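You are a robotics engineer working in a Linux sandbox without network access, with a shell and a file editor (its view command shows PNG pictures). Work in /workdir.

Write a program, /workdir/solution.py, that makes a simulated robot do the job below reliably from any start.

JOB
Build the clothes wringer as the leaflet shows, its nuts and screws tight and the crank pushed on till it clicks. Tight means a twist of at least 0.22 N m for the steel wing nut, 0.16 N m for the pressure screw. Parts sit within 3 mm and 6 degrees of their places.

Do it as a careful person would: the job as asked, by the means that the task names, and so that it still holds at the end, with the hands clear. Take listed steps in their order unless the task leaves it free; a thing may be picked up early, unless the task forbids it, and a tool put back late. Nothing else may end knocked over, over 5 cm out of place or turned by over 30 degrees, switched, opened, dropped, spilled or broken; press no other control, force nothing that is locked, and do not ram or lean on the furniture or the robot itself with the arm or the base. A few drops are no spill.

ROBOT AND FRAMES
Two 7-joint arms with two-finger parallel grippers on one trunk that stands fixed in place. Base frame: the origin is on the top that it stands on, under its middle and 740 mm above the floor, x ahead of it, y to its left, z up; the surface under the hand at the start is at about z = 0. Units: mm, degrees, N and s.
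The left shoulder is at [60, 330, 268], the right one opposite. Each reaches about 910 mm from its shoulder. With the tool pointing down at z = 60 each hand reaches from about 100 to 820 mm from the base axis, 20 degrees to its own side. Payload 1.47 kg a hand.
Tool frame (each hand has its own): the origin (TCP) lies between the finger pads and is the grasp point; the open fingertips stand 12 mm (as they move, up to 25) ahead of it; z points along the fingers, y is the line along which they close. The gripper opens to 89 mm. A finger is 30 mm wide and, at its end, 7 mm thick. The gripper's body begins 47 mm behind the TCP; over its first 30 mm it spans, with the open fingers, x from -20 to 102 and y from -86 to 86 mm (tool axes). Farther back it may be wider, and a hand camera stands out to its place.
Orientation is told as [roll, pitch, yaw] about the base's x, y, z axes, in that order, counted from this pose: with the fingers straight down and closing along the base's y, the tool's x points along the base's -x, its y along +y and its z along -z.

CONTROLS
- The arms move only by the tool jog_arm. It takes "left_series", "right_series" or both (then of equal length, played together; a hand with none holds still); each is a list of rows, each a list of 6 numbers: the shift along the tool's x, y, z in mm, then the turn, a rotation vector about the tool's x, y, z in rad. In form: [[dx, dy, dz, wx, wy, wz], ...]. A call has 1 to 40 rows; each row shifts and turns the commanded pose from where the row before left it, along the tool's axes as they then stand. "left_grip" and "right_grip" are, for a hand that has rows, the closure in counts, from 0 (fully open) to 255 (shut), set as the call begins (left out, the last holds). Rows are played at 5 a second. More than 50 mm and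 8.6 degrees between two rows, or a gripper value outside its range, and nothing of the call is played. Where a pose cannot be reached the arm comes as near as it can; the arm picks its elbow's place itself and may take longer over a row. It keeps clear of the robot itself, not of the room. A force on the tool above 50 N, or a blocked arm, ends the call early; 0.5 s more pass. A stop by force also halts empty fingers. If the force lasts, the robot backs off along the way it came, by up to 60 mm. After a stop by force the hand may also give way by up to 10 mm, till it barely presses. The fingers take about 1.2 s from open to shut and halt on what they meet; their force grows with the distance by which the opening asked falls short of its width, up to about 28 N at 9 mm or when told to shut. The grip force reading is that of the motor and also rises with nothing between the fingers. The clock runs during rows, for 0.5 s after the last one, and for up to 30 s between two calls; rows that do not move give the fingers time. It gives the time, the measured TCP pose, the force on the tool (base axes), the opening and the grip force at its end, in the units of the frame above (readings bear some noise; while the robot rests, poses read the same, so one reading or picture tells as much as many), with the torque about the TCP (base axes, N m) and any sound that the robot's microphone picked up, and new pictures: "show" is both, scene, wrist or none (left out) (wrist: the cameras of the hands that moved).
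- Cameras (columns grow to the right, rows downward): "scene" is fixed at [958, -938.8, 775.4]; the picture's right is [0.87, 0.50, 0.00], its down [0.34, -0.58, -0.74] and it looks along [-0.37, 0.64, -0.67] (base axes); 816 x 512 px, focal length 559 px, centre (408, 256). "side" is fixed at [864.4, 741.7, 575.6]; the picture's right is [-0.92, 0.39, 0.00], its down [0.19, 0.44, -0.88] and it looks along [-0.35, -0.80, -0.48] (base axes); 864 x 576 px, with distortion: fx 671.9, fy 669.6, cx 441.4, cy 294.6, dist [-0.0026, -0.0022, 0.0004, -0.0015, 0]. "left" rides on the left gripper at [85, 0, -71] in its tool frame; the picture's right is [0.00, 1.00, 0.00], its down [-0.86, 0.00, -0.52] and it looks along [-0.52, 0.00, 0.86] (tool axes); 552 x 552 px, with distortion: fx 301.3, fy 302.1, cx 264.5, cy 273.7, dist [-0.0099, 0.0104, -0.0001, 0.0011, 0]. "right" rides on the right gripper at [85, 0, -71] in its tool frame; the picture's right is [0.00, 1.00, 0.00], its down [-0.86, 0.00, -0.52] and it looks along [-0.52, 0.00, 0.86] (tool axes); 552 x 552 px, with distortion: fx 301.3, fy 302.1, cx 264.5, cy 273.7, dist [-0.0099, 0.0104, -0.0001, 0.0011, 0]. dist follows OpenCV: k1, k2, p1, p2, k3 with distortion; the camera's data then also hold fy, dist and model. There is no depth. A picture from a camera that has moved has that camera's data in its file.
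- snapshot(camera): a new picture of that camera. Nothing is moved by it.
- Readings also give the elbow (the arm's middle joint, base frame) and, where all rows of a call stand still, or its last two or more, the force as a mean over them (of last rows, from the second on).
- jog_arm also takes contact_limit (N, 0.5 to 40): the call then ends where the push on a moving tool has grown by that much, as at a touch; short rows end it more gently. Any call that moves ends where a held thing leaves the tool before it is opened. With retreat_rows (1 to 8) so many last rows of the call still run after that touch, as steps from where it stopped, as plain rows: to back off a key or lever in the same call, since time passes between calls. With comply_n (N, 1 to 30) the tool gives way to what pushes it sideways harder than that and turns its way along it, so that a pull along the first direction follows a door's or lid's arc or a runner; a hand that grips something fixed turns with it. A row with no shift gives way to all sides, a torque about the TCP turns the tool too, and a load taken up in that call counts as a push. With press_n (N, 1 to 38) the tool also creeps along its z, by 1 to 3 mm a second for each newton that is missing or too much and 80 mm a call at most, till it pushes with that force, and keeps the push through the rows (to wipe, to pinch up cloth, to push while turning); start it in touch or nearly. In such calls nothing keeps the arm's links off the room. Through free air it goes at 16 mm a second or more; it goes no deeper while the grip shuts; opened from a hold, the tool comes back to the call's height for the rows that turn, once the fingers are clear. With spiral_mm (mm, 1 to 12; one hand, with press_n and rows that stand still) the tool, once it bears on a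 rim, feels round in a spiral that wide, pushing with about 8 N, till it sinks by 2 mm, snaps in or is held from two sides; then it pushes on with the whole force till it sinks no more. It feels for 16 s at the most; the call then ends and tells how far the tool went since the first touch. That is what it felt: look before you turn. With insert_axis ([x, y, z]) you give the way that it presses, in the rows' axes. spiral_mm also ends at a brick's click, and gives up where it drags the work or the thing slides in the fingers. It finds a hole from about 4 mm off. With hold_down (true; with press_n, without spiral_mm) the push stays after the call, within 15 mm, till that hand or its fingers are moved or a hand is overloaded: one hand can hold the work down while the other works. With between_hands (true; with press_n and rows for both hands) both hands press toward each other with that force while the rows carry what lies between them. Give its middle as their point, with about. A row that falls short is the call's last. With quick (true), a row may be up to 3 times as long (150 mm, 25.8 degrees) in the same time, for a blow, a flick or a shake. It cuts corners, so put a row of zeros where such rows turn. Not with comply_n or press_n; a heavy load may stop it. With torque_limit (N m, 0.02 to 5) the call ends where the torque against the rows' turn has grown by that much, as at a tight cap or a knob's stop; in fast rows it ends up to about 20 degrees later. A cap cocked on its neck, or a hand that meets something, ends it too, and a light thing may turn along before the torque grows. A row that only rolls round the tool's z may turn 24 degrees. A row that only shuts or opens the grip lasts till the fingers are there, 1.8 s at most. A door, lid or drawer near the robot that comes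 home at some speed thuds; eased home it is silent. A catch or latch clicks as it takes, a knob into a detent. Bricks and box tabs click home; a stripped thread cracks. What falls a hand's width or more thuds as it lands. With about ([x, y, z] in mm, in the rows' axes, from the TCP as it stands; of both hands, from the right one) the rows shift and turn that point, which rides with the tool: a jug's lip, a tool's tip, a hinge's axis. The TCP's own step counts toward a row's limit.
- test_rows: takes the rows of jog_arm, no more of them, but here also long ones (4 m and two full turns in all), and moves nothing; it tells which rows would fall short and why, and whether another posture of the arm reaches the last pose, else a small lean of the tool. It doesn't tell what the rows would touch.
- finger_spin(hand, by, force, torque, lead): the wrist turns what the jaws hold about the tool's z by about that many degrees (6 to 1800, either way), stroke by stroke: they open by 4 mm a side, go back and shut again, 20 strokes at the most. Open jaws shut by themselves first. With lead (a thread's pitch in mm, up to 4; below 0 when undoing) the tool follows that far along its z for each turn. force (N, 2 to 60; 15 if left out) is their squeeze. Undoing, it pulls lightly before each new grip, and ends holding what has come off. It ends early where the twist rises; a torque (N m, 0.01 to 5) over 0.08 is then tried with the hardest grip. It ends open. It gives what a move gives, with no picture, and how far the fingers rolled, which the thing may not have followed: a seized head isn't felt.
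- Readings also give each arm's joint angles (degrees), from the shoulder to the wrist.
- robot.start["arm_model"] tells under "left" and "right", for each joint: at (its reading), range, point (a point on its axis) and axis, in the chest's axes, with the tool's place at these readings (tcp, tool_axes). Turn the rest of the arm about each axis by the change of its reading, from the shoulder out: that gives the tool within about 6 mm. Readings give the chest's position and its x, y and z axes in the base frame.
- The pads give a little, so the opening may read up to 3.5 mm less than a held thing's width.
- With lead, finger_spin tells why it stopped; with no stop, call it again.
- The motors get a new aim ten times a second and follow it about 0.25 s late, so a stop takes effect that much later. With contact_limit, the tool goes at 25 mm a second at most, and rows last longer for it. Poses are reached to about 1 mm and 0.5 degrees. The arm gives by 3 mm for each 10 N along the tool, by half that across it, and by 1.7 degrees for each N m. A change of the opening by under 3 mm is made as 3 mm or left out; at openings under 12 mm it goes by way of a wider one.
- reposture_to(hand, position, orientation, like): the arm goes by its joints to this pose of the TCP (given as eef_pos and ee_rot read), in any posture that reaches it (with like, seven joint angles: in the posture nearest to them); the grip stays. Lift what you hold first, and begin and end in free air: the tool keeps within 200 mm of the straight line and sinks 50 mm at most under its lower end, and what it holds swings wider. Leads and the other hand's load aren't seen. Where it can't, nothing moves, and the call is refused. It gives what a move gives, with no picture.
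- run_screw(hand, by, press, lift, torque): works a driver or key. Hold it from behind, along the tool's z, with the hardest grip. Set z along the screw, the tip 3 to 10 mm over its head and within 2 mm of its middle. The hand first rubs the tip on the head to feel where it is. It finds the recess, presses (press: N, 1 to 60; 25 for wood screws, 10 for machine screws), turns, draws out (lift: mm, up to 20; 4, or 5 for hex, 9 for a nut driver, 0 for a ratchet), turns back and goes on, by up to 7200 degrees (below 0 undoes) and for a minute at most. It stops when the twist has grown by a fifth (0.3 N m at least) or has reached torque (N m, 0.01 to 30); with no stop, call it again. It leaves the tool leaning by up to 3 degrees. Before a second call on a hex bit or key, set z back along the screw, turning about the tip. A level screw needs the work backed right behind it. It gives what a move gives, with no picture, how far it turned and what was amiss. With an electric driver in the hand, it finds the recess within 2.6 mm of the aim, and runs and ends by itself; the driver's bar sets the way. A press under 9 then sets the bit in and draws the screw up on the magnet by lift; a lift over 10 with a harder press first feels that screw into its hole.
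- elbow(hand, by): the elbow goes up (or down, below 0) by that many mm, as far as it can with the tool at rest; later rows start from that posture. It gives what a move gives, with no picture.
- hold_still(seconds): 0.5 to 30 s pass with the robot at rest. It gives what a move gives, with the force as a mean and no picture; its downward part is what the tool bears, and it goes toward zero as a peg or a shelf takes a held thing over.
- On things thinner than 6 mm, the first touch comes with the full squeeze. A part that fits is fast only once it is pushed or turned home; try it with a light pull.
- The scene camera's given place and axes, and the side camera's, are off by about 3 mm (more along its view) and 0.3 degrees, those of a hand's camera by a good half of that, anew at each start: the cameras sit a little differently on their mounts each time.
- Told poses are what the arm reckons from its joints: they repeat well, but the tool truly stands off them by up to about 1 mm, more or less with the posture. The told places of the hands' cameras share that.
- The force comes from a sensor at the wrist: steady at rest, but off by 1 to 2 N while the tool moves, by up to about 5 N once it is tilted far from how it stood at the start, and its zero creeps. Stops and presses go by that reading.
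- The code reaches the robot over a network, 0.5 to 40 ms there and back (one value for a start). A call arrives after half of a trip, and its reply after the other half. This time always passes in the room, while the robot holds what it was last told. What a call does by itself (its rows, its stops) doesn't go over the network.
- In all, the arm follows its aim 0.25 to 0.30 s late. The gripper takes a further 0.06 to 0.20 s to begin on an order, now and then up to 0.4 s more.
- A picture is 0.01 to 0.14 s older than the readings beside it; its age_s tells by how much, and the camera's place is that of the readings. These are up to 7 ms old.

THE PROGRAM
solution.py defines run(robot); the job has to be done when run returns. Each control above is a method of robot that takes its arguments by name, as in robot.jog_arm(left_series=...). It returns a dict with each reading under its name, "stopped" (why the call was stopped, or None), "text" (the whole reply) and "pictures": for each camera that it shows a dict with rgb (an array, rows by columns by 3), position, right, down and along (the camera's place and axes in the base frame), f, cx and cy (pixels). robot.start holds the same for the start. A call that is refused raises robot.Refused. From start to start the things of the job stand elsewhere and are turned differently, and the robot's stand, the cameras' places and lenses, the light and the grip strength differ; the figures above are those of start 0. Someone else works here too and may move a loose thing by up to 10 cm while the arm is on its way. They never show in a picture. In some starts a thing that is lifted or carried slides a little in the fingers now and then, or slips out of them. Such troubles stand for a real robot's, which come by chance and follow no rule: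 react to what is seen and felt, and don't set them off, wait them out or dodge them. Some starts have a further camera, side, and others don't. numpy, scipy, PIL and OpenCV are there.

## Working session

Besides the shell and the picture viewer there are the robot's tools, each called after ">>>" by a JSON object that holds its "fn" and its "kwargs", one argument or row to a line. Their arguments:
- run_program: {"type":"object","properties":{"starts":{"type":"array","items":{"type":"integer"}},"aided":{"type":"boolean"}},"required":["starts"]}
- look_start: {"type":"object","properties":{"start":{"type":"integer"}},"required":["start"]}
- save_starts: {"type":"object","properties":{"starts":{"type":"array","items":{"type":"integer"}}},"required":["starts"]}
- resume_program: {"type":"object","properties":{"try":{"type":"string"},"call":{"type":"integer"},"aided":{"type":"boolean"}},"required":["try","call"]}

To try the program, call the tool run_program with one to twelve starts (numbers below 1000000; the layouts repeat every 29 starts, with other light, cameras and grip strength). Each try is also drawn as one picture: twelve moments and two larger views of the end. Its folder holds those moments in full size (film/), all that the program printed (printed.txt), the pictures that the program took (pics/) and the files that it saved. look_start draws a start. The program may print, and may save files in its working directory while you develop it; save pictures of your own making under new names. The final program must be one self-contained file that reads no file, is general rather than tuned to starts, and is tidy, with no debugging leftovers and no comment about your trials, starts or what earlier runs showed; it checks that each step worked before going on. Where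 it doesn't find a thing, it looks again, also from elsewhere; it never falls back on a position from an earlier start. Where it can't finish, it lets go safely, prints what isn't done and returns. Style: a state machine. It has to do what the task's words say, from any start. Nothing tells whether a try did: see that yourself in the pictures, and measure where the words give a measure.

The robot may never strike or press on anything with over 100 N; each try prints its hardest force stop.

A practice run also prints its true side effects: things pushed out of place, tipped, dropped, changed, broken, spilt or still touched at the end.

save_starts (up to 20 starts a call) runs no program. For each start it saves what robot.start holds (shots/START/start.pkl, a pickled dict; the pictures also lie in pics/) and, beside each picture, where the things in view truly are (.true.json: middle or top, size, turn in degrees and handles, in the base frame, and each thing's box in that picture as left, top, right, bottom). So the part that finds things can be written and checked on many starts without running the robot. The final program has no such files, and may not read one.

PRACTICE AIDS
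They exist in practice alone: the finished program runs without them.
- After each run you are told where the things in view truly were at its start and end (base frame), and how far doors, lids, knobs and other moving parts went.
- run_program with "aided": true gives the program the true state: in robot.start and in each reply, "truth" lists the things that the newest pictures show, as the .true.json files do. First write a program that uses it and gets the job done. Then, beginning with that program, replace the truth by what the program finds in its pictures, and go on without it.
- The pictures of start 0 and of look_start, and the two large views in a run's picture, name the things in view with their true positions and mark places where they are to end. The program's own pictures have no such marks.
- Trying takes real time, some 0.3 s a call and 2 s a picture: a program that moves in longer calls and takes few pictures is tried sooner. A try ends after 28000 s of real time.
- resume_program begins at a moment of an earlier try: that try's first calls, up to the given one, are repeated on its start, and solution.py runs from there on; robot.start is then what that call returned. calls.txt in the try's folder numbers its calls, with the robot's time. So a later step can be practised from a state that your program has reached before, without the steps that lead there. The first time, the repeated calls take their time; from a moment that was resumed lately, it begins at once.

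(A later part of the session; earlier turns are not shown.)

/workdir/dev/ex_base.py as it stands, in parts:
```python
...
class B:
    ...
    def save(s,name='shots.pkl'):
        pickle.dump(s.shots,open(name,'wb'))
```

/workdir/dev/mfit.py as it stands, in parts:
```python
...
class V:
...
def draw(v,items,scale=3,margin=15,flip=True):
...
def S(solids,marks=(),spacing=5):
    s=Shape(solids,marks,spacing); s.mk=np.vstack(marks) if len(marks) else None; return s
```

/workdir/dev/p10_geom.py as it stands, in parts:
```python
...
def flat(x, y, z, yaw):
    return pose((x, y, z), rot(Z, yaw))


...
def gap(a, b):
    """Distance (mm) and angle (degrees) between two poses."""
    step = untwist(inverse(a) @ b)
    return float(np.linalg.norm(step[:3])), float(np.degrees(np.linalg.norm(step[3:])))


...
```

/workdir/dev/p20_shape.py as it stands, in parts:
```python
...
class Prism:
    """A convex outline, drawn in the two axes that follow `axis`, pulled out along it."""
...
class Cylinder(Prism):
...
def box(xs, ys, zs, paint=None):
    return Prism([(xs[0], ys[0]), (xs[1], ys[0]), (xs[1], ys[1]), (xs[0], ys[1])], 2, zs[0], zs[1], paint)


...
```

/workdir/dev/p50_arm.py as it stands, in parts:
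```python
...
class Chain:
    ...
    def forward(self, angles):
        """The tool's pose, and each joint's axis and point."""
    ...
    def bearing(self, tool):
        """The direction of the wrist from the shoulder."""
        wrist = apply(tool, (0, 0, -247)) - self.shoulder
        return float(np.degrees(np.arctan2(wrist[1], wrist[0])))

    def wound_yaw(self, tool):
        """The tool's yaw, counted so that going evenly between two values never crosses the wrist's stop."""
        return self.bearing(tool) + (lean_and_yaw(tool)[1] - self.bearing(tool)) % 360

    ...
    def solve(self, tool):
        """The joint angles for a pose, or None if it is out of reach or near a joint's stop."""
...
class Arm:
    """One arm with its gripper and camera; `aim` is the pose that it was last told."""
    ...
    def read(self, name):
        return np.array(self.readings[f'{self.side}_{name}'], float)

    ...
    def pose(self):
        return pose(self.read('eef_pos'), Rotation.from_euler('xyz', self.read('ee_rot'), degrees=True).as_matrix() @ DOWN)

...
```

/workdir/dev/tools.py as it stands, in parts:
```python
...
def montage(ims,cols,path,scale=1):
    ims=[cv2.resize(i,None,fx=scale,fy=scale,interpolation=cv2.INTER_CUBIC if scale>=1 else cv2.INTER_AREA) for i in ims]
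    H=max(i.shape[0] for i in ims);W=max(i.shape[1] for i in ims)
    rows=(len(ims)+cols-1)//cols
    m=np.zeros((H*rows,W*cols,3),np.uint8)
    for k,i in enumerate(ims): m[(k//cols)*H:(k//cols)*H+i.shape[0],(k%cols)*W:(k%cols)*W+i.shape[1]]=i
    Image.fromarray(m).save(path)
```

```bash
cd /workdir/runs; F='^    fit|leant on|CONTACT'; grep -vE "$F" 011_start15/log.txt | cut -c1-170 | sed -n '/fasten: right pressure/,/let_go: right pressure/p' | awk 'NR<16 || /stroke|TRUTH|fine|more/' ; echo; for s in 0 1 5 6 7 8 10 14 15 16 22 23; do echo -n "$s: "; grep -c "leant on" 011_start$s/log.txt; done; grep -m3 "leant on" 011_start15/log.txt; grep -m1 -B3 "leant on" 011_start15/log.txt | cut -c1-200
```

```text
[161 t=244 r=992] fasten: right pressure screw 
     touch t 244 tcp [-53.77  -0.28 252.34] yaw 247.6 w 8.0 [ 0.1   0.4   0.   -0.06  0.01  0.  ] 
     lifted t 245 tcp [-53.55  -0.11 255.04] yaw 247.6 w 8.0 [0. 0. 0. 0. 0. 0.] 
     pressed t 246 tcp [-54.94   0.08 244.94] yaw 247.6 w 8.0 [0.15 0.16 0.1  0.06 0.03 0.  ] 
     q0 t 248 tcp [-54.55  -0.06 240.74] yaw 202.4 w 8.0 [-1.56 -0.12  3.14  0.05  0.04  0.01] 
     q1 t 249 tcp [-54.65  -0.05 240.64] yaw 157.3 w 8.0 [-1.36  1.58  4.54  0.11  0.02  0.02] 
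     q2 t 251 tcp [-54.87  -0.12 239.14] yaw 112.4 w 8.4 [ 0.14  0.58  4.24  0.45 -0.08  0.04] 
     q3 t 252 tcp [-55.19  -1.09 239.04] yaw 67.4 w 8.0 [1.54 1.38 4.04 0.15 0.09 0.04] 
     pull t 253 tcp [-55.27  -0.87 239.14] yaw 67.3 w 8.0 [2.34 1.67 1.14 0.12 0.01 0.04] 
     regrip t 260 tcp [-55.79  -1.01 239.24] yaw 247.6 w 8.0 [0.61 0.08 2.76 0.   0.12 0.  ] 
     stroke 1 t 261 tcp [-56.31   0.37 239.64] yaw 216.2 w 8.4 [ 0.14 -0.22  1.14  0.13  0.08  0.06] 
     fine t 262 tcp [-56.43   0.29 239.74] yaw 211.8 w 8.4 [ 0.36 -0.31  0.81  0.28  0.11  0.02] 
     more t 264 tcp [-56.45   0.09 240.04] yaw 183.0 w 8.8 [ 0.14 -0.22  0.94  0.32  0.08  0.  ] 
     fine t 265 tcp [-56.34   0.17 240.04] yaw 179.2 w 8.8 [-0.11 -0.79  1.39  0.35  0.12  0.05] 
     fine t 266 tcp [-56.18  -0.15 240.54] yaw 175.4 w 8.8 [-0.53  0.75  1.43  0.47  0.14  0.07] 
     fine t 267 tcp [-56.17  -0.05 240.84] yaw 171.1 w 8.8 [ 0.01 -0.86  1.75  0.37  0.08  0.02] 
     more t 270 tcp [-56.09  -0.26 238.24] yaw 67.3 w 8.0 [ 0.54 -0.92  3.24  0.2   0.08  0.02] 
    TRUTH screw in frame [-133.5 -137.2   27.7] yaw 90.0 tilt 0 minus mine [ -1.  -58.6  27.5] frame err [-0.5  0.6] 97.5
     stroke 2 t 279 tcp [-56.31  -0.33 238.54] yaw 224.2 w 8.0 [ 0.14 -0.12  0.84  0.13  0.08  0.02] 
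     fine t 280 tcp [-56.37  -0.02 238.64] yaw 219.8 w 8.0 [-0.15 -0.51  0.9   0.22  0.06  0.04] 
     fine t 281 tcp [-56.37  -0.02 238.74] yaw 216.1 w 8.0 [-0.14 -0.68  0.76  0.27  0.09  0.03] 
     fine t 282 tcp [-56.35   0.08 238.84] yaw 212.1 w 8.0 [ 0.02 -0.55  0.77  0.28  0.07  0.02] 
     more t 285 tcp [-56.27  -0.04 239.04] yaw 159.5 w 8.8 [ 0.14 -0.52  0.74  0.32  0.06 -0.01] 
     fine t 286 tcp [-56.    -0.27 239.34] yaw 155.7 w 8.8 [-0.01 -0.93  0.8   0.35  0.09  0.05] 
     fine t 288 tcp [-55.68  -0.21 239.44] yaw 151.7 w 8.8 [ 0.07 -1.22  1.89  0.51  0.1   0.04] 
     fine t 289 tcp [-55.56  -0.03 240.04] yaw 147.6 w 8.8 [-0.08 -0.97  2.07  0.54  0.13  0.04] 
     fine t 290 tcp [-55.72   0.29 239.94] yaw 143.6 w 8.8 [0.08 0.48 1.84 0.56 0.08 0.05] 
     fine t 291 tcp [-56.58  -0.1  239.34] yaw 139.4 w 8.4 [-0.36  0.13  1.67  0.57  0.14  0.03] 
     fine t 292 tcp [-56.19  -0.25 240.14] yaw 135.7 w 8.4 [ 0.57 -0.47  1.8   0.53  0.09  0.03] 
     fine t 293 tcp [-56.31  -0.33 239.54] yaw 131.6 w 8.4 [ 0.13 -1.44  2.28  0.53  0.04  0.03] 
     fine t 295 tcp [-55.71  -0.41 240.34] yaw 127.7 w 8.4 [-0.17 -1.38  2.3   0.53  0.    0.03] 
     fine t 296 tcp [-55.84  -0.6  239.44] yaw 123.6 w 8.4 [ 0.81 -0.89  2.02  0.51 -0.1   0.03] 
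     fine t 297 tcp [-55.7   -0.31 239.94] yaw 119.6 w 8.4 [ 2.6   0.44  1.15  0.55 -0.08  0.01] 
     more t 299 tcp [-56.03  -0.57 238.04] yaw 67.6 w 8.0 [ 2.34  1.38  2.74  0.26 -0.2   0.05] 
     stroke 3 t 309 tcp [-56.78  -0.87 237.74] yaw 169.0 w 8.4 [ 1.44  0.38  0.84  0.26 -0.02 -0.01] 
     fine t 310 tcp [-56.98  -0.85 237.84] yaw 164.9 w 8.4 [ 0.45 -0.68  0.98  0.27  0.06  0.03] 
     fine t 312 tcp [-56.91  -1.06 237.94] yaw 161.2 w 8.4 [ 0.56 -0.89  0.97  0.38  0.01  0.03] 
     fine t 313 tcp [-56.68  -0.89 238.14] yaw 157.3 w 8.4 [-0.12 -0.93  1.37  0.41  0.08  0.05] 
     fine t 314 tcp [-56.77  -0.78 238.34] yaw 153.3 w 8.4 [ 0.09 -0.87  1.46  0.44  0.13  0.03] 
     fine t 315 tcp [-56.66  -0.69 237.94] yaw 149.0 w 8.4 [ 0.09 -0.67  1.51  0.43  0.09  0.02] 
     more t 318 tcp [-56.73  -0.48 237.24] yaw 67.6 w 8.0 [-0.26 -0.22  3.24  0.3  -0.05  0.05] 
     stroke 4 t 327 tcp [-56.95  -1.36 236.94] yaw 67.7 w 8.0 [ 2.44  1.38  2.34  0.42 -0.24  0.04] 
     stroke 5 t 336 tcp [-57.36  -0.69 236.04] yaw 67.7 w 8.0 [ 1.34  0.78  2.54  0.33 -0.21  0.02] 
    TRUTH screw in frame [-133.5 -137.2   27.7] yaw 90.0 tilt 0 minus mine [ -1.  -58.6  27.5] frame err [-0.5  0.6] 97.5
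     stroke 6 t 344 tcp [-57.1   -0.22 235.64] yaw 157.5 w 8.4 [ 0.84 -0.22  0.54  0.19 -0.02  0.  ] 
     fine t 345 tcp [-57.01  -0.34 235.64] yaw 153.5 w 8.4 [ 0.03 -0.71  0.92  0.35 -0.09  0.02] 
     more t 349 tcp [-56.89  -0.96 235.74] yaw 67.4 w 8.0 [ 0.24  0.48  3.94  0.28 -0.16  0.05] 
     stroke 7 t 356 tcp [-56.89  -1.66 235.34] yaw 67.6 w 8.0 [-0.06  0.08  3.94  0.43 -0.15  0.04] 
     stroke 8 t 366 tcp [-57.07  -1.54 234.94] yaw 67.6 w 8.0 [ 0.94 -0.92  3.74  0.35 -0.16  0.04] 
     stroke 9 t 374 tcp [-57.06  -1.44 234.14] yaw 67.6 w 8.0 [ 0.54  0.18  3.94  0.44 -0.18  0.04] 
     stroke 10 t 382 tcp [-57.34  -0.49 233.64] yaw 127.3 w 8.4 [ 0.74 -0.42  1.64  0.12 -0.16 -0.01] 
     fine t 383 tcp [-57.34  -0.49 233.64] yaw 123.5 w 8.0 [ 0.05 -0.32  0.96  0.09 -0.12  0.03] 
     fine t 384 tcp [-57.35  -0.59 233.64] yaw 119.5 w 8.0 [-0.46 -0.63  0.6   0.25 -0.08  0.04] 
     fine t 385 tcp [-57.14  -0.52 234.04] yaw 115.2 w 8.0 [ 0.54  0.24  0.47  0.4  -0.19  0.02] 
     more t 387 tcp [-57.5   -0.98 233.64] yaw 67.9 w 8.0 [ 1.44 -0.52  4.74  0.38 -0.29  0.04] 
     stroke 11 t 395 tcp [-57.15  -0.62 232.64] yaw 115.2 w 8.0 [ 0.04 -0.72  1.84  0.04 -0.16  0.04] 
     fine t 396 tcp [-57.24  -0.5  232.64] yaw 111.2 w 8.0 [-0.24 -0.28  0.82  0.04 -0.09  0.05] 
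     fine t 398 tcp [-57.26  -0.7  232.74] yaw 107.2 w 8.0 [-0.49 -0.17  0.76  0.04 -0.1   0.04] 
     fine t 399 tcp [-57.29  -0.9  232.84] yaw 103.1 w 8.0 [-0.29 -0.19  0.72  0.13 -0.11  0.04] 
     fine t 400 tcp [-57.16  -0.72 232.74] yaw 98.9 w 8.0 [-0.52 -0.47  0.5   0.24 -0.06  0.04] 
     fine t 401 tcp [-57.19  -0.91 232.84] yaw 95.3 w 8.0 [-0.19 -0.79  0.65  0.18 -0.11  0.03] 
     fine t 402 tcp [-57.19  -0.91 232.94] yaw 91.1 w 8.0 [-0.2  -0.72  0.68  0.17 -0.15  0.05] 
     fine t 403 tcp [-57.19  -0.91 232.94] yaw 87.1 w 8.0 [-0.33 -0.47  1.05  0.17 -0.11  0.03] 
     fine t 405 tcp [-57.1   -1.03 233.04] yaw 83.3 w 8.0 [-0.08 -0.34  1.12  0.28 -0.09  0.02] 
     more t 406 tcp [-57.2   -1.01 232.94] yaw 67.7 w 8.0 [ 0.24 -0.02  3.54  0.18 -0.18  0.06] 
     stroke 12 t 412 tcp [-57.38  -0.79 232.34] yaw 169.7 w 8.0 [ 0.24 -0.52  1.14  0.07 -0.16 -0.18] 
     fine t 414 tcp [-57.18  -0.81 232.24] yaw 166.8 w 8.0 [ 0.01 -0.13  0.66  0.07 -0.13  0.2 ] 
     fine t 415 tcp [-57.2   -1.01 232.34] yaw 162.4 w 8.0 [-0.35 -0.07  0.8   0.06 -0.12  0.27] 
     fine t 416 tcp [-57.22  -1.11 232.34] yaw 158.7 w 8.0 [-0.41 -0.34  0.71  0.08 -0.13  0.29] 
     fine t 417 tcp [-57.3   -1.   232.34] yaw 154.7 w 8.0 [-0.62 -0.66  0.46  0.03 -0.11  0.32] 
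     fine t 418 tcp [-57.22  -1.11 232.44] yaw 151.7 w 8.8 [-0.37 -1.69  0.8   0.12 -0.1   0.94] 

0: 0
1: 1
5: 4
6: 1
7: 0
8: 0
10: 3
14: 0
15: 264
16: 2
22: 9
23: 0
   #15 jog_arm  ['the left forearm leant on something, up to 19 N']
   #16 jog_arm  ['the left forearm leant on something, up to 18 N']
   #18 jog_arm  ['the left forearm leant on something, up to 23 N']
    fit v5 frame d [-29.08   3.49   0.48   0.11   0.    -0.09] like 0.41
    fit v5 frame d [28.43  2.39  0.66  0.1   0.02  1.07] like 0.41
[5 t=9 r=28] survey: top beam 
   #15 jog_arm  ['the left forearm leant on something, up to 19 N']
```

```bash
cd /workdir/runs; ls 011_start15 | grep -vE '^(v|s)[0-9]+.pkl'; cat 011_start15/printed.txt | tail -30; ls 011_start15/film
```

```text
calls.txt
film
film.png
fits.pkl
lag.pkl
log.txt
pics
printed.txt
solution.py
END ('fasten', 'left pressure screw') calls 310 t 520.2 real 2124
00_0s.png
01_26s.png
02_55s.png
03_79s.png
04_103s.png
05_131s.png
06_174s.png
07_216s.png
08_270s.png
09_336s.png
10_440s.png
11_520s.png
```

View /workdir/runs/011_start15/film.png

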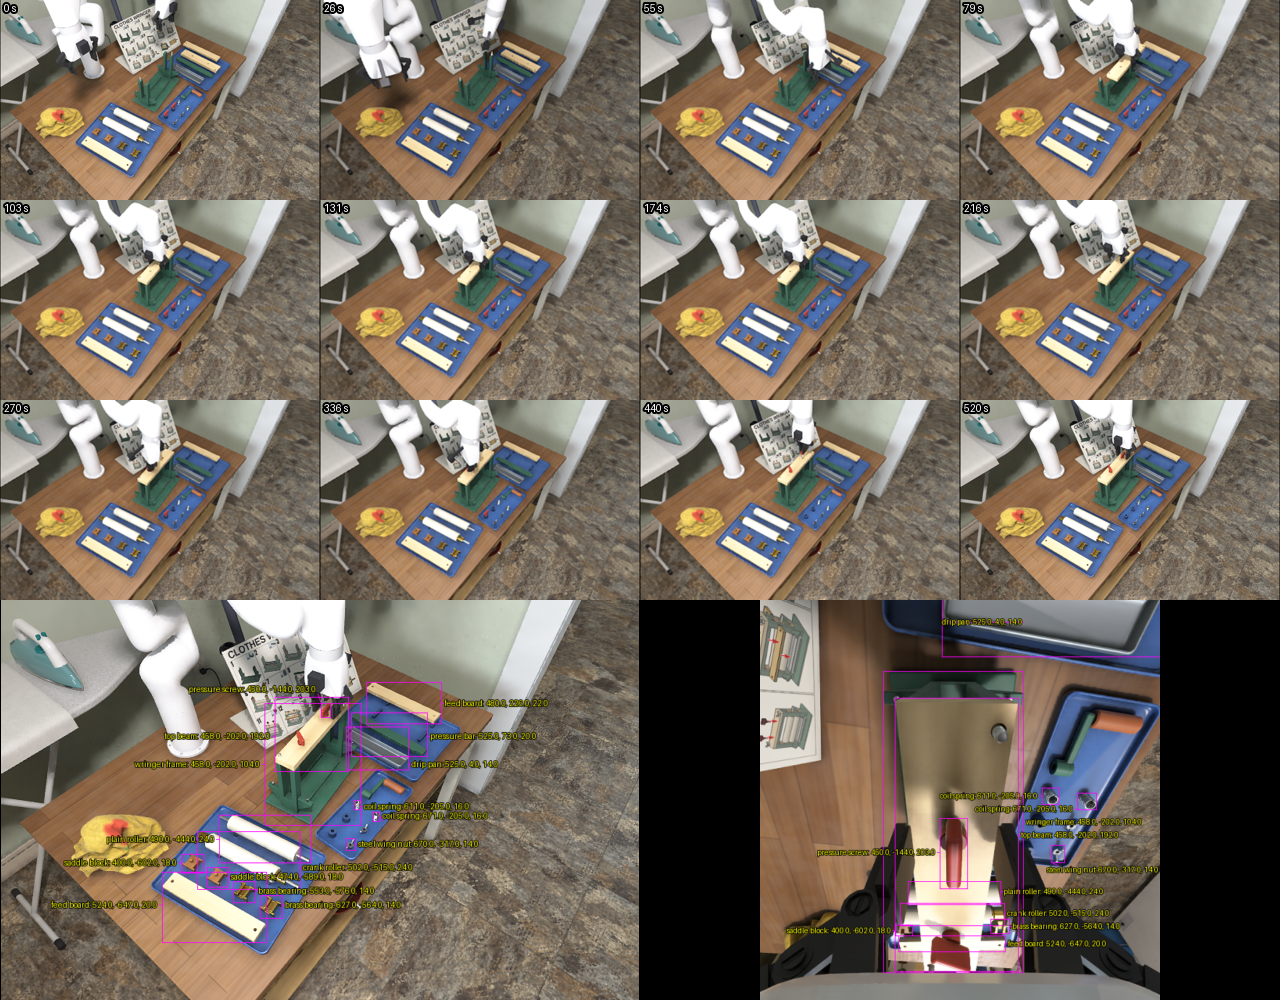

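```bash
cd /workdir/runs; cat > /workdir/dev/e1.py <<'E'
import pickle,glob,numpy as np,sys
np.set_printoptions(precision=0,suppress=True,linewidth=200)
for s in (15,5,6,10,22,16,1,0,7):
    fs=sorted(glob.glob(f'/workdir/runs/011_start{s}/s0*.pkl'))
    print('start',s)
    for f in fs[1:6]:
        d=pickle.load(open(f,'rb')); r=d['readings']
        fr=d['job']['bench'] and d['job']['bench']['frame'][:2,3]
        print('  ',f[-8:-4],d['state'],fr,'tcp',np.array(r['left_eef_pos']),'elb',np.array(r['left_elbow']),np.array(r['left_joint angles']))
E
python /workdir/dev/e1.py | awk '/start/||NR%6==3||NR%6==5'; head -22 011_start15/calls.txt | cut -c1-200; grep -h "leant" 011_start{1,5,6,10,16,22}/log.txt | cut -c1-220
```

```text
start 15
   0005 survey [ 457. -204.] tcp [330. 280. 400.] elb [-72. 352. 534.] [ 10. -37.   1. 121.   0.  96.  10.]
   0029 take [ 459. -203.] tcp [330. 280. 400.] elb [ 33. 530. 487.] [-106.   51.  148.  119.  -26.  106.   45.]
start 5
   0005 survey [ 450. -199.] tcp [330. 280. 400.] elb [-72. 353. 534.] [ 10. -37.   0. 121.   0.  96.  10.]
start 6
start 10
   0005 survey [ 443. -208.] tcp [330. 280. 400.] elb [-72. 352. 534.] [ 10. -37.   0. 121.   0.  96.  10.]
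start 22
   0005 survey [ 453. -200.] tcp [330. 280. 401.] elb [-72. 352. 534.] [ 10. -37.   0. 121.   0.  96.  10.]
   0030 take [ 453. -200.] tcp [570. 220.  66.] elb [264. 389. 476.] [-28.  39.  54. 109. -55.  65.  50.]
start 16
   0005 survey [ 464. -214.] tcp [330. 280. 400.] elb [-73. 352. 534.] [ 10. -37.   0. 121.   0.  96.  10.]
   0029 take [ 466. -211.] tcp [329. 280. 400.] elb [-70. 234. 518.] [-29. -42.  23. 120.  15.  99.  -9.]
start 1
   0005 survey [ 446. -177.] tcp [330. 280. 400.] elb [-72. 352. 534.] [ 10. -37.   0. 121.   0.  96.  10.]
   0029 take [ 446. -176.] tcp [330. 280. 400.] elb [ 28. 526. 489.] [-107.   50.  148.  119.  -25.  105.   44.]
start 0
   0005 survey [ 464. -173.] tcp [330. 280. 400.] elb [-71. 352. 534.] [ 10. -37.   0. 121.   0.  96.  10.]
   0029 take [ 462. -172.] tcp [330. 281. 400.] elb [ 25. 524. 491.] [-108.   50.  148.  119.  -24.  105.   43.]
start 7
   0005 survey [ 453. -112.] tcp [330. 280. 400.] elb [-72. 352. 534.] [ 10. -37.   0. 121.   0.  96.  10.]
   0029 take [ 454. -111.] tcp [329. 280. 400.] elb [-64. 209. 510.] [-37. -44.  26. 120.  18. 101. -14.]
1 0.8 s jog_arm
2 2.4 s jog_arm
3 5.9 s reposture_to
4 9.0 s reposture_to
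5 9.0 s snapshot
6 13.1 s jog_arm
7 17.0 s jog_arm
8 17.0 s snapshot
9 20.8 s jog_arm
10 20.8 s snapshot
11 26.2 s jog_arm
12 26.2 s snapshot
13 31.7 s jog_arm
14 31.7 s snapshot
15 37.0 s jog_arm
16 40.2 s jog_arm
17 40.2 s snapshot
18 44.0 s jog_arm
19 44.0 s snapshot
20 49.4 s jog_arm
21 49.4 s snapshot
22 54.9 s jog_arm
   #13 jog_arm  ['the left upper arm leant on something, up to 5 N']
   #15 jog_arm  ['the left forearm leant on something, up to 29 N']
   #16 jog_arm  ['the left forearm leant on something, up to 20 N']
   #17 jog_arm  ['the left forearm leant on something, up to 45 N', 'hardest press of base, trunk or arm so far: 44 N']
   #18 jog_arm stopped in row 1 (left hand): the arm was blocked (forearm on something outside); the commanded pose is now the measured one ['the left forearm leant on something, up to 58 N', 'hardest press of base, trun
   #15 jog_arm stopped in row 10 (left hand): the arm was blocked (forearm on something outside); the commanded pose is now the measured one ['the left forearm leant on something, up to 15 N', 'stops so far: 1']
   #15 jog_arm  ['the left forearm leant on something, up to 38 N', 'hardest press of base, trunk or arm so far: 37 N']
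   #16 jog_arm  ['the left forearm leant on something, up to 32 N', 'hardest press of base, trunk or arm so far: 37 N']
   #17 jog_arm stopped in row 2 (left hand): the arm was blocked (forearm on something outside); the commanded pose is now the measured one ['the left forearm leant on something, up to 62 N', 'hardest press of base, trun
   #11 jog_arm  ['the left upper arm leant on something, up to 35 N', 'hardest press of base, trunk or arm so far: 35 N']
   #13 jog_arm  ['the left upper arm leant on something, up to 39 N', 'hardest press of base, trunk or arm so far: 38 N']
   #13 jog_arm  ['the left upper arm leant on something, up to 4 N']
   #15 jog_arm  ['the left forearm leant on something, up to 27 N']
   #16 jog_arm  ['the left forearm leant on something, up to 34 N', 'hardest press of base, trunk or arm so far: 34 N']
   #18 jog_arm  ['the left forearm leant on something, up to 42 N', 'hardest press of base, trunk or arm so far: 41 N']
   #20 jog_arm  ['the left forearm leant on something, up to 36 N', 'hardest press of base, trunk or arm so far: 41 N']
   #22 jog_arm  ['the left forearm leant on something, up to 29 N', 'hardest press of base, trunk or arm so far: 41 N']
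   #24 jog_arm  ['the left forearm leant on something, up to 39 N', 'hardest press of base, trunk or arm so far: 41 N']
   #26 jog_arm  ['the left forearm leant on something, up to 24 N', 'hardest press of base, trunk or arm so far: 41 N']
   #27 jog_arm  ['the left forearm leant on something, up to 42 N', 'hardest press of base, trunk or arm so far: 41 N']
```

View /workdir/runs/011_start15/film/01_26s.png

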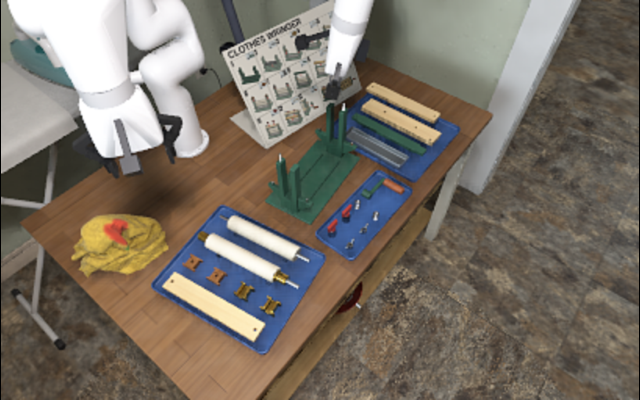

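```bash
cd /workdir/dev; cat > e2.py <<'E'
from lib import *
np.set_printoptions(precision=0,suppress=True,linewidth=200)
for s in (0,1,7):
    fs=sorted(glob.glob(f'/workdir/runs/011_start{s}/s0*.pkl')); last={}
    print('start',s)
    for f in fs[1:]:
        d=pickle.load(open(f,'rb')); r=d['readings']
        if d['state'] not in('take','insert'): continue
        for side in('left','right'):
            a=Arm(None,side,r)
            if side in last and gap(last[side],a.pose)[0]<20: continue
            last[side]=a.pose
            q=a.chain.solve(a.pose)
            if q is None: continue
            e=a.chain.forward(q)[2][3]
            print('  ',f[-8:-4],side[0],'tcp',a.pose[:3,3],'psi %.0f'%(a.chain.wound_yaw(a.pose)-a.chain.bearing(a.pose)),'elb',a.read('elbow'),'nom',e,a.read('joint angles'))
print(a.chain.limits)
E
python e2.py | cut -c1-170 | head -52
```

```text
start 0
   0029 l tcp [330. 281. 400.] psi 190 elb [ 25. 524. 491.] nom [-71. 354. 534.] [-108.   50.  148.  119.  -24.  105.   43.]
   0029 r tcp [514.  46.  66.] psi 142 elb [ 208. -179.  478.] nom [ 221. -195.  479.] [ 48.  35. -10.  96.   6.  51.  34.]
   0036 r tcp [ 463. -195.  224.] psi 255 elb [  73. -333.  565.] nom [  71. -326.  565.] [ 29.  -8. -10. 126.  -2.  62. -73.]
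   0047 r tcp [ 578. -514.   65.] psi 200 elb [ 247. -343.  499.] nom [ 230. -391.  504.] [  3.  30. -24. 108.  17.  46. -32.]
   0054 r tcp [ 484. -288.  222.] psi 178 elb [  74. -340.  565.] nom [  72. -329.  565.] [ 22.  -8. -16. 126.  -2.  61.   4.]
   0086 r tcp [ 624. -514.   65.] psi 198 elb [ 271. -349.  477.] nom [ 256. -394.  482.] [ -0.  36. -21.  98.  16.  48. -28.]
   0093 r tcp [439. -56. 224.] psi 148 elb [ 102. -300.  561.] nom [ 102. -299.  561.] [ 34.  -0.   1. 118.   0.  62.  32.]
   0114 r tcp [ 507. -376.   66.] psi 186 elb [ 173. -323.  543.] nom [ 171. -341.  544.] [ 12.  12. -18. 132.   6.  37. -10.]
   0121 r tcp [ 463. -194.  223.] psi 255 elb [  72. -332.  565.] nom [  70. -327.  565.] [ 26.  -8.  -8. 127.  -1.  61. -74.]
   0140 r tcp [ 532. -450.   65.] psi 194 elb [ 200. -339.  530.] nom [ 193. -364.  532.] [  3.  18. -18. 124.   9.  39. -21.]
   0147 r tcp [ 459. -154.  216.] psi 250 elb [  81. -320.  565.] nom [  82. -320.  565.] [ 22.  -6.   2. 125.   0.  60. -70.]
   0156 r tcp [ 517. -524.   62.] psi 163 elb [ 205. -363.  526.] nom [ 194. -387.  527.] [ -7.  20. -16. 122.  10.  39.  10.]
   0163 r tcp [ 484. -291.  219.] psi 178 elb [  70. -332.  566.] nom [  70. -329.  565.] [  9.  -8.  -4. 128.  -0.  60.   2.]
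   0173 r tcp [ 399. -506.   61.] psi 51 elb [ 114. -357.  559.] nom [ 114. -358.  559.] [-21.   2.  -7. 147.   0.  31. 128.]
   0180 r tcp [440. -57. 217.] psi 148 elb [ 105. -299.  561.] nom [ 104. -298.  561.] [ 20.   0.  15. 118.  -0.  61.  32.]
   0191 r tcp [ 604. -168.   74.] psi 164 elb [ 246. -287.  496.] nom [ 243. -276.  496.] [ 11.  30.   6. 103.  -4.  48.  19.]
   0198 r tcp [ 475. -290.  237.] psi 177 elb [  65. -328.  566.] nom [  65. -329.  566.] [  4.  -9.   2. 125.  -1.  65.   3.]
start 1
   0029 l tcp [330. 280. 400.] psi 191 elb [ 28. 526. 489.] nom [-72. 355. 534.] [-107.   50.  148.  119.  -25.  105.   44.]
   0029 r tcp [503.  44.  66.] psi 139 elb [ 200. -183.  486.] nom [ 214. -200.  487.] [ 49.  33. -11. 100.   8.  49.  36.]
   0036 r tcp [ 444. -194.  228.] psi 247 elb [  56. -348.  565.] nom [  51. -333.  566.] [ 34. -12. -14. 130.  -3.  62. -64.]
   0134 r tcp [ 446. -168.  242.] psi 232 elb [ 109. -296.  560.] nom [ 109. -295.  560.] [ 33.   2.   2. 114. -22.  82. -46.]
start 7
   0029 l tcp [329. 280. 400.] psi 191 elb [-64. 209. 510.] nom [-72. 355. 533.] [-37. -44.  26. 120.  18. 101. -14.]
   0029 r tcp [ 602. -479.   66.] psi 98 elb [ 267. -298.  480.] nom [ 243. -381.  497.] [ 18.  36. -38. 104.  29.  51.  63.]
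   0036 r tcp [ 473. -229.  222.] psi 168 elb [  77. -350.  565.] nom [  72. -327.  565.] [ 45.  -9. -30. 127.  -5.  62.  16.]
   0063 r tcp [ 649. -471.   66.] psi 193 elb [ 285. -312.  462.] nom [ 269. -379.  474.] [ 12.  40. -30.  94.  24.  52. -28.]
   0070 r tcp [435.   5. 220.] psi 140 elb [ 119. -267.  553.] nom [ 123. -273.  553.] [ 55.   7. -14. 110.   1.  63.  39.]
   0081 r tcp [ 530. -330.   68.] psi 179 elb [ 186. -284.  534.] nom [ 186. -330.  537.] [ 32.  18. -32. 127.  14.  40.  -9.]
   0090 r tcp [ 455. -136.  224.] psi 246 elb [  88. -324.  564.] nom [  85. -318.  564.] [ 44.  -5. -17. 123.  -2.  62. -64.]
   0122 r tcp [ 557. -401.   64.] psi 188 elb [ 214. -304.  522.] nom [ 207. -351.  526.] [ 19.  22. -28. 120.  16.  41. -19.]
   0129 r tcp [454. -90. 214.] psi 240 elb [ 101. -305.  562.] nom [ 101. -305.  562.] [ 37.  -1.  -6. 120.  -0.  60. -60.]
[[-175.  175.]
 [-116.  118.]
 [-175.  175.]
 [  -3.  181.]
 [-175.  175.]
 [ -95.  178.]
 [-175.  175.]]
```

```bash
cd /workdir; python - <<'E'
from PIL import Image
a=Image.open('start0/pics/000_side.png').convert('RGB'); b=Image.open('start0/pics/000_scene.png').convert('RGB')
m=Image.new('RGB',(a.width+b.width,a.height)); m.paste(a,(0,0)); m.paste(b,(a.width,0)); m=m.resize((m.width*5//6,m.height*5//6)); m.save('pics/m.png')
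E
ls shots | head -40 | tr '\n' ' '; ls shots/15/pics 2>/dev/null
```

```text
0 1 10 11 12 13 14 15 16 17 18 19 2 20 21 22 23 24 25 26 27 28 29 3 4 5 6 7 8 9 000_left.json
000_left.png
000_left.true.json
000_right.json
000_right.png
000_right.true.json
000_scene.json
000_scene.png
000_scene.true.json
000_side.json
000_side.png
000_side.true.json
```

View /workdir/pics/m.png

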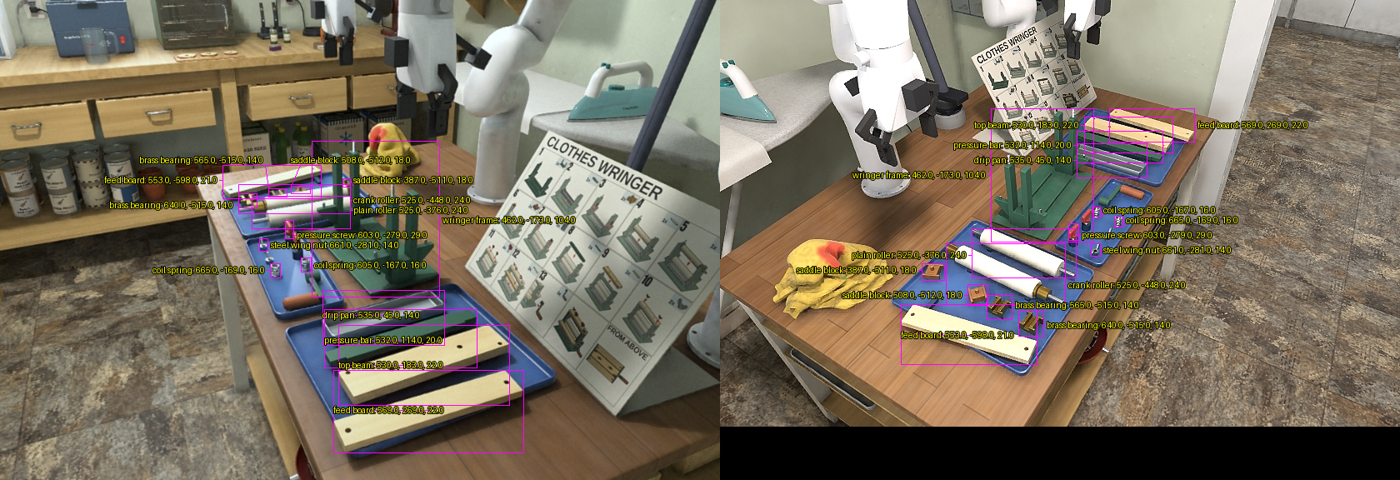

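```bash
cd /workdir; python - <<'E'
from PIL import Image
ims=[Image.open(f'shots/{s}/pics/000_scene.png').convert('RGB') for s in (0,15)]
m=Image.new('RGB',(816*2,512))
for i,a in enumerate(ims): m.paste(a,(816*i,0))
m.save('pics/m.png')
import json
for s in (0,15): print({k:v for k,v in json.load(open(f'shots/{s}/pics/000_scene.json')).items()})
E
```

```text
{'position': [958.0, -938.8, 775.4], 'right': [0.866, 0.5001, 0.0], 'down': [0.3373, -0.5841, -0.7382], 'along': [-0.3692, 0.6393, -0.6745], 'f': 558.7, 'cx': 408.0, 'cy': 256.0, 'age_s': 0.052}
{'position': [959.9, -794.4, 929.3], 'right': [0.7793, 0.6266, 0.0], 'down': [0.4977, -0.619, -0.6076], 'along': [-0.3807, 0.4735, -0.7942], 'f': 537.1, 'cx': 408.0, 'cy': 256.0, 'age_s': 0.106}
```

View /workdir/pics/m.png

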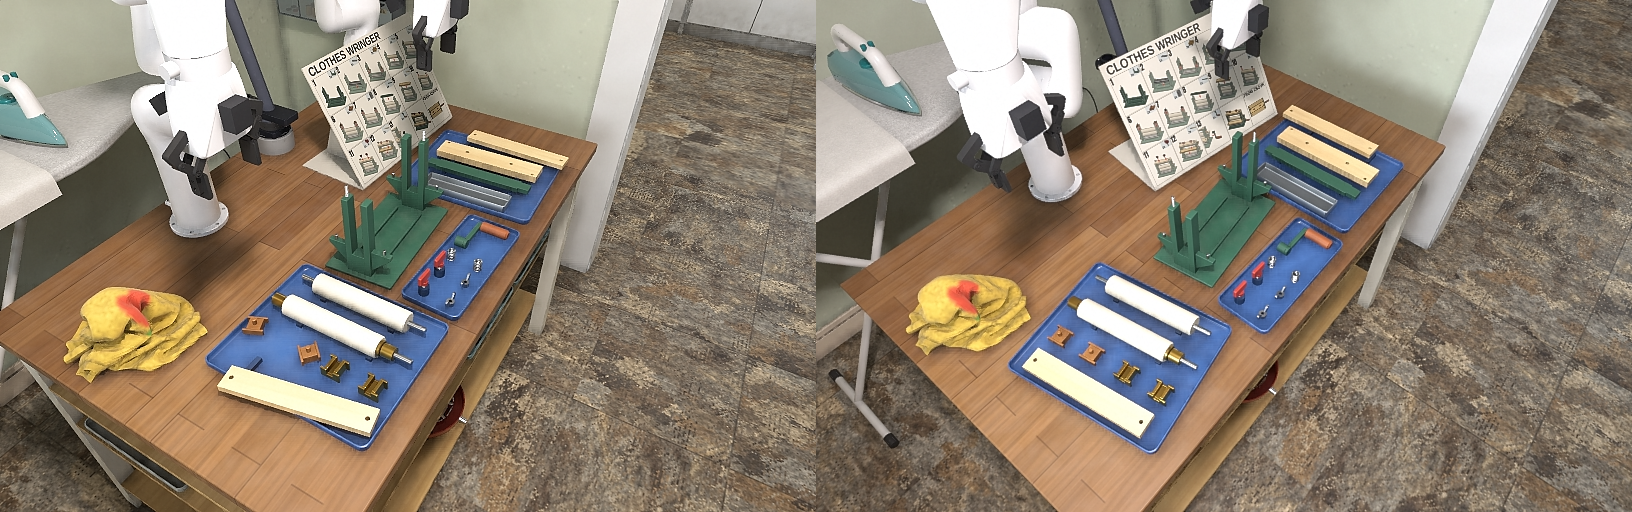

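```bash
cd /workdir; python - <<'E'
import json,numpy as np
def P(s,u,v,z):
    c=json.load(open(f'shots/{s}/pics/000_scene.json')); d=np.array(c['along'])+(u-408)/c['f']*np.array(c['right'])+(v-256)/c['f']*np.array(c['down'])
    p=np.array(c['position']); return (p+d*(z-p[2])/d[2]).round()
print('door foot',P(0,588,271,-740),P(0,562,264,-740),'base left',P(0,5,405,-740),P(0,42,385,-740),'table',P(0,597,143,0),P(0,455,106,0))
print('door foot',P(15,1427-816,247,-740),P(15,1402-816,236,-740),'base left',P(15,2,375,-740),P(15,50,345,-740),'table',P(15,1444-816,147,0),P(15,1275-816,66,0),P(15,843-816,284,0))
E
```

```text
door foot [ 781.  774. -740.] [ 680.  762. -740.] base left [-614. -725. -740.] [-582. -622. -740.] table [745. 429.   0.] [328. 426.   0.]
door foot [ 759.  740. -740.] [ 655.  729. -740.] base left [ -585. -1041.  -740.] [-565. -882. -740.] table [735. 391.   0.] [185. 412.   0.] [ -61. -798.    0.]
```

```bash
cd /workdir/dev; cat mfit.py | head -70; echo ------; cat m_frame.py; python - <<'E'
import pickle,glob
d=pickle.load(open(sorted(glob.glob('/workdir/runs/011_start0/v*.pkl'))[-1],'rb'))
for t in d['truth']: print({k:v for k,v in t.items() if k not in('box',)})
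E
```

```text
# offline measuring tool
exec(open('/workdir/dev/p10_geom.py').read()); exec(open('/workdir/dev/p20_shape.py').read())
import pickle
from tools import montage
class V:
    def __init__(s,shot):
        p=shot['pic']; s.h=shot['cam']; s.rgb=p['rgb']; s.p=p; s.read=shot['read']
        u,_,vt=np.linalg.svd(np.array([p['right'],p['down'],p['along']]).T)
        s.T0=pose(p['position'],u@vt); s.T=s.T0
        s.im=cv2.GaussianBlur(np.sqrt(s.rgb.astype(np.float32)*255),(0,0),0.8)
        g=cv2.GaussianBlur(s.rgb,(0,0),1.5).max(2)
        s.width=s.read[s.h+'_grip_width']
    def proj(s,P,T=None):
        c=apply(inverse(s.T if T is None else T),P); x,y=c[:,0]/c[:,2],c[:,1]/c[:,2]; k1,k2,p1,p2,k3=s.p['dist']; r=x*x+y*y; f=1+r*(k1+r*(k2+r*k3))
        return np.c_[s.p['f']*(x*f+2*p1*x*y+p2*(r+2*x*x))+s.p['cx']-.5, s.p['fy']*(y*f+p1*(r+2*y*y)+2*p2*x*y)+s.p['cy']-.5],c[:,2]
CAM=pose((85,0,-71),np.array([[0,1,0],[-.8557,0,-.5175],[-.5175,0,.8557]]).T)
def fingers(w):
    tip=12+13*np.sqrt(max(0,1-(w/89)**2))
    return Shape([box((-17,17),(s*w/2,s*(w/2+14)),(-60,tip)) for s in (1,-1)]+[box((-28,28),(-90,90),(-150,-42))])
def search(v,uv,n,r):
    t=np.arange(-r-1,r+1.01,.5); tg=np.c_[-n[:,1],n[:,0]]
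    prof=0
    for o in (-1,0,1):
        q=((uv+o*tg)[:,None]+t[None,:,None]*n[:,None]).astype(np.float32)
        prof=prof+cv2.remap(v.im,q[...,0],q[...,1],cv2.INTER_LINEAR)/3
    g=np.linalg.norm(prof[:,2:]-prof[:,:-2],axis=2); t=t[1:-1]
    pk=(g[:,1:-1]>=g[:,:-2])&(g[:,1:-1]>g[:,2:])
    sc=np.where(pk,g[:,1:-1]*np.exp(-.5*(t[1:-1]/(r*.8))**2),0); i=sc.argmax(1); k=np.arange(len(uv))
    a,b,c=g[k,i],g[k,i+1],g[k,i+2]
    return t[i+1]+.25*(a-c)/np.minimum(a-2*b+c,-1e-6), np.where(sc.max(1)>0,b,0)
def visible(v,shape,T,others=()):
    P,D=shape.seen(apply(inverse(T),v.T[:3,3])); Pw=apply(T,P); Dw=D@T[:3,:3].T
    uv,z=v.proj(Pw); ok=(z>30)&(uv.min(1)>6)&(uv.max(1)<545)
    for sh,To,m in [(fingers(v.width),v.T@inverse(CAM),2.5)]+[(a,b,.5) for a,b in others]:
        ok&=~sh.blocks(apply(inverse(To),v.T[:3,3]),apply(inverse(To),Pw),m)
    d=v.proj(Pw+Dw*.5)[0]-uv; ok&=np.linalg.norm(d,axis=1)*z/v.p['f']>.12; d=unit(d)
    return P[ok],uv[ok],np.c_[-d[ok,1],d[ok,0]]
def draw(v,items,scale=3,margin=15,flip=True):
    im=cv2.resize(v.rgb,None,fx=scale,fy=scale,interpolation=cv2.INTER_CUBIC); al=[]
    for sh,T in items:
        P,uv,n=visible(v,sh,T); al.append(uv)
        for u in uv: cv2.circle(im,tuple(((u+.5)*scale*8-4).round().astype(int)),9,(255,0,255),-1,cv2.LINE_AA,3)
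    al=np.vstack(al)
    if len(al): 
        a=np.maximum((al.min(0)-margin)*scale,0).astype(int); b=((al.max(0)+margin)*scale).astype(int); im=im[a[1]:b[1],a[0]:b[0]]
    return im[::-1,::-1].copy() if flip else im
def carry(s0,s1,P):
    # move points on the edges of s0 to the matching places of s1: affine map of the solid that holds them
    out=P.copy(); dep=np.maximum.reduceat(P@s0.normals.T-s0.offsets,s0.starts,axis=1)
    near=np.abs(P@s0.normals.T-s0.offsets)<.05; cnt=np.add.reduceat(near,s0.starts,axis=1)
    own=(np.where(dep<.5,cnt+.5-np.abs(dep),-np.abs(dep))).argmax(1)
    for k,(a,b) in enumerate(zip(s0.solids,s1.solids)):
        m=own==k
        if m.any() and not np.allclose(a.corners,b.corners):
            A=np.linalg.lstsq(np.c_[a.corners,np.ones(len(a.corners))],b.corners,rcond=None)[0]; out[m]=np.c_[P[m],np.ones(m.sum())]@A
    if getattr(s0,'mk',None) is not None and len(s0.mk):
        d=np.linalg.norm(P[:,None]-s0.mk[None,:,:3],axis=2); m=d.min(1)<1e-6; out[m]=s1.mk[d.argmin(1)[m],:3]
    return out
def fit(views,build,par,free,T,dofs=(0,1,5),cam=None,freecam=False,radii=(6,5,4,3,2,2,1.5,1.5),others=(),sv=.25):
    par=dict(par); hs=sorted(set(v.h for v in views)); 
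    for v in views:
        if not hasattr(v,'e'): v.e=np.zeros(6)
    for r in radii:
        s0=build(**par); ss=[build(**{**par,k:par[k]+.1}) for k in free]
        n0=len(free)+6; N=n0+6*len(hs)+6*len(views); H=np.zeros((N,N)); g=np.zeros(N); res=[]
        for vi,v in enumerate(views):
            v.T=v.T0@twist(cam[v.h])@twist(v.e)
            P,uv,n=visible(v,s0,T,others)
            if len(P)<3: continue
            d,st=search(v,uv,n,r); w=np.clip((st-3)/12,0,1)*np.clip(1-(d/(r+.5))**2,0,1)**2/(.6**2)/(1+(d/max(.5,r/3))**2)
------
from mfit import *
VS=[V(s) for s in pickle.load(open('../runs/005_start0/shots.pkl','rb'))]
def frame(bx=140,by=75,bz=10,px=120,pt=12,sl=12,lo=30,top=172,floor=50,rl=80,ri=26,ro=30,rz=14,wy=72,wz=58,wt=7,we=52,wb=20,piny=62,pinr=3,pinz=70,sy=21,sr=3,sz=208):
    so=[box((-bx,bx),(-by,by),(0,bz))]
    for a in (1,-1):
        so.append(box((-rl,rl),(a*ri,a*ro),(bz,rz)))
        xs=(a*px-pt,a*px+pt)
        so.append(box(xs,(-sl,sl),(bz,floor)))
        so.append(Cylinder((a*px,-a*sy),sr,2,top,sz))
        for b in (1,-1):
            so.append(box(xs,(b*sl,b*lo),(bz,top)))
            so.append(Prism([(b*lo,wz),(b*wy,wz),(b*wy,we),(b*lo,wb)],0,a*px-wt,a*px+wt))
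            so.append(Cylinder((a*px,b*piny),pinr,2,wz,pinz))
    return S(so)
import inspect
defaults=lambda f:{k:v.default for k,v in inspect.signature(f).parameters.items()}
if __name__=='__main__':
    T=flat(462,-173,0,94)
    montage([draw(VS[i],[(frame(),T)],2.5) for i in (7,9,5)],3,'../pics/m.png')
{'name': 'wringer frame', 'centre': [462.0, -173.0, 104.0], 'size': [280.0, 150.0, 208.0], 'yaw': 94.0, 'tilt': 0, 'foot_top_z': [0.0, 208.0]}
{'name': 'drip pan', 'centre': [462.0, -173.0, 22.0], 'size': [208.0, 50.0, 20.0], 'yaw': -86.0, 'tilt': 0, 'foot_top_z': [12.0, 32.0]}
{'name': 'plain roller', 'centre': [462.0, -175.0, 70.0], 'size': [40.0, 40.0, 272.0], 'yaw': -176.0, 'tilt': 90, 'foot_top_z': [46.0, 93.0]}
{'name': 'crank roller', 'centre': [462.0, -160.0, 110.0], 'size': [40.0, 40.0, 299.0], 'yaw': -176.0, 'tilt': 90, 'foot_top_z': [88.0, 132.0]}
{'name': 'brass bearing', 'centre': [454.0, -56.0, 66.0], 'size': [33.0, 38.0, 20.0], 'yaw': 94.0, 'tilt': 0, 'foot_top_z': [56.0, 76.0]}
{'name': 'saddle block', 'centre': [470.0, -291.0, 136.0], 'size': [33.0, 38.0, 28.0], 'yaw': -86.0, 'tilt': 0, 'foot_top_z': [122.0, 150.0]}
{'name': 'coil spring', 'centre': [474.0, -290.0, 207.0], 'size': [18.0, 18.0, 24.0], 'yaw': 91.0, 'tilt': 2, 'foot_top_z': [195.0, 220.0]}
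{'name': 'feed board', 'centre': [553.0, -598.0, 21.0], 'size': [260.0, 44.0, 12.0], 'yaw': 12.0, 'tilt': 2, 'foot_top_z': [14.0, 29.0]}
{'name': 'brass bearing', 'centre': [469.0, -292.0, 66.0], 'size': [33.0, 38.0, 20.0], 'yaw': 94.0, 'tilt': 0, 'foot_top_z': [56.0, 76.0]}
{'name': 'saddle block', 'centre': [455.0, -56.0, 136.0], 'size': [33.0, 38.0, 28.0], 'yaw': -86.0, 'tilt': 0, 'foot_top_z': [122.0, 150.0]}
{'name': 'coil spring', 'centre': [665.0, -169.0, 16.0], 'size': [18.0, 18.0, 24.0], 'yaw': 88.0, 'tilt': 0, 'foot_top_z': [4.0, 28.0]}
{'name': 'feed board', 'centre': [569.0, 269.0, 22.0], 'size': [260.0, 44.0, 12.0], 'yaw': 178.0, 'tilt': 0, 'foot_top_z': [16.0, 28.0]}
{'name': 'pressure bar', 'centre': [532.0, 114.0, 20.0], 'size': [260.0, 32.0, 12.0], 'yaw': -178.0, 'tilt': 0, 'foot_top_z': [14.0, 26.0]}
{'name': 'top beam', 'centre': [530.0, 183.0, 22.0], 'size': [260.0, 54.0, 16.0], 'yaw': -178.0, 'tilt': 0, 'foot_top_z': [14.0, 30.0]}
{'name': 'steel wing nut', 'centre': [661.0, -281.0, 14.0], 'size': [36.0, 16.0, 20.0], 'yaw': 88.0, 'tilt': 0, 'foot_top_z': [4.0, 24.0]}
{'name': 'pressure screw', 'centre': [603.0, -279.0, 29.0], 'size': [36.0, 16.0, 51.0], 'yaw': 88.0, 'tilt': 0, 'foot_top_z': [4.0, 55.0]}
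```

```bash
cd /workdir/dev; sed -n '71,120p' mfit.py; cat > m4.py <<'E'
from mfit import *
import glob,sys
np.set_printoptions(precision=2,suppress=True,linewidth=200)
def frame(bx=140,by=75,bz=12,px=118,pt=12,sl=13,lo=27,top=184,floor=56,rl=90,ri=27,ro=30,rz=18,wy=68,wz=72,wt=6,we=66,wb=25,piny=53.5,pinr=2.5,pinz=82,sy=20,sr=3,sz=208):
    so=[box((-bx,bx),(-by,by),(0,bz))]
    for a in (1,-1):
        so.append(box((-rl,rl),(a*ri,a*ro),(bz,rz)))
        xs=(a*px-pt,a*px+pt)
        so.append(box(xs,(-sl,sl),(bz,floor)))
        so.append(Cylinder((a*px,-a*sy),sr,2,top,sz))
        for b in (1,-1):
            so.append(box(xs,(b*sl,b*lo),(bz,top)))
            so.append(Prism([(b*lo,wz),(b*wy,wz),(b*wy,we),(b*lo,wb)],0,a*px-wt,a*px+wt))
            so.append(Cylinder((a*px,b*piny),pinr,2,wz,pinz))
    return S(so)
import inspect
defaults=lambda f:{k:v.default for k,v in inspect.signature(f).parameters.items()}
def load(run,nos):
    out=[]
    for f in sorted(glob.glob(f'../runs/{run}/v*.pkl'))[:nos]:
        d=pickle.load(open(f,'rb')); v=V(dict(pic=d['pic'],cam=d['side'],read={d['side']+'_grip_width':d['opening']})); v.truth=d['truth']; v.no=f[-8:-4]; out.append(v)
    return out
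if __name__=='__main__':
    VS=load('011_start7',10); t=[t for t in VS[0].truth if t['name']=='wringer frame'][0]; T=flat(*t['centre'][:2],0,t['yaw'])
    montage([draw(VS[i],[(frame(),T)],2) for i in (1,2,3,5,6,7)],3,'../pics/m.png')
E
python m4.py
```

```text
            J=np.zeros((len(P),N)); f=lambda Pw,Tc=None: np.sum((v.proj(Pw,Tc)[0]-uv)*n,1)
            for k,s1 in enumerate(ss): J[:,k]=f(apply(T,carry(s0,s1,P)))/.1
            for k in range(6):
                e=np.zeros(6); e[k]=1e-4
                J[:,len(free)+k]=f(apply(T@twist(e),P))/1e-4
                J[:,n0+6*hs.index(v.h)+k]=J[:,n0+6*len(hs)+6*vi+k]=f(apply(T,P),v.T@twist(e))/1e-4
            H+=J.T@(J*w[:,None]); g+=J.T@(w*d); res.append(d[st>8])
        pr=np.r_[[1/4.]*len(free),[1e-3 if k in dofs else 1e12 for k in range(6)],np.tile([.25]*3+[1/.004**2]*3 if freecam else [1e12]*6,len(hs)),np.tile([1/sv**2]*3+[1/(sv*.003)**2]*3,len(views))]
        x0=np.r_[np.zeros(n0),np.concatenate([cam[h]*freecam for h in hs]),np.concatenate([v.e for v in views])]
        x=np.linalg.solve(H+np.diag(pr),g-pr*x0)
        for k,nm in enumerate(free): par[nm]+=x[k]
        T=T@twist(x[len(free):n0])
        for k,h in enumerate(hs): cam[h]=cam[h]+x[n0+6*k:n0+6*k+6]
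        for k,v in enumerate(views): v.e=v.e+x[n0+6*len(hs)+6*k:][:6]
    for v in views: v.T=v.T0@twist(cam[v.h])@twist(v.e)
    print({k:round(float(par[k]),2) for k in free}); print('pose',np.round(T[:3,3],2),round(yaw_of(T),2),round(tilt_of(T),2),'med res',np.median(np.abs(np.concatenate(res))).round(2))
    return par,T
def S(solids,marks=(),spacing=5):
    s=Shape(solids,marks,spacing); s.mk=np.vstack(marks) if len(marks) else None; return s
```

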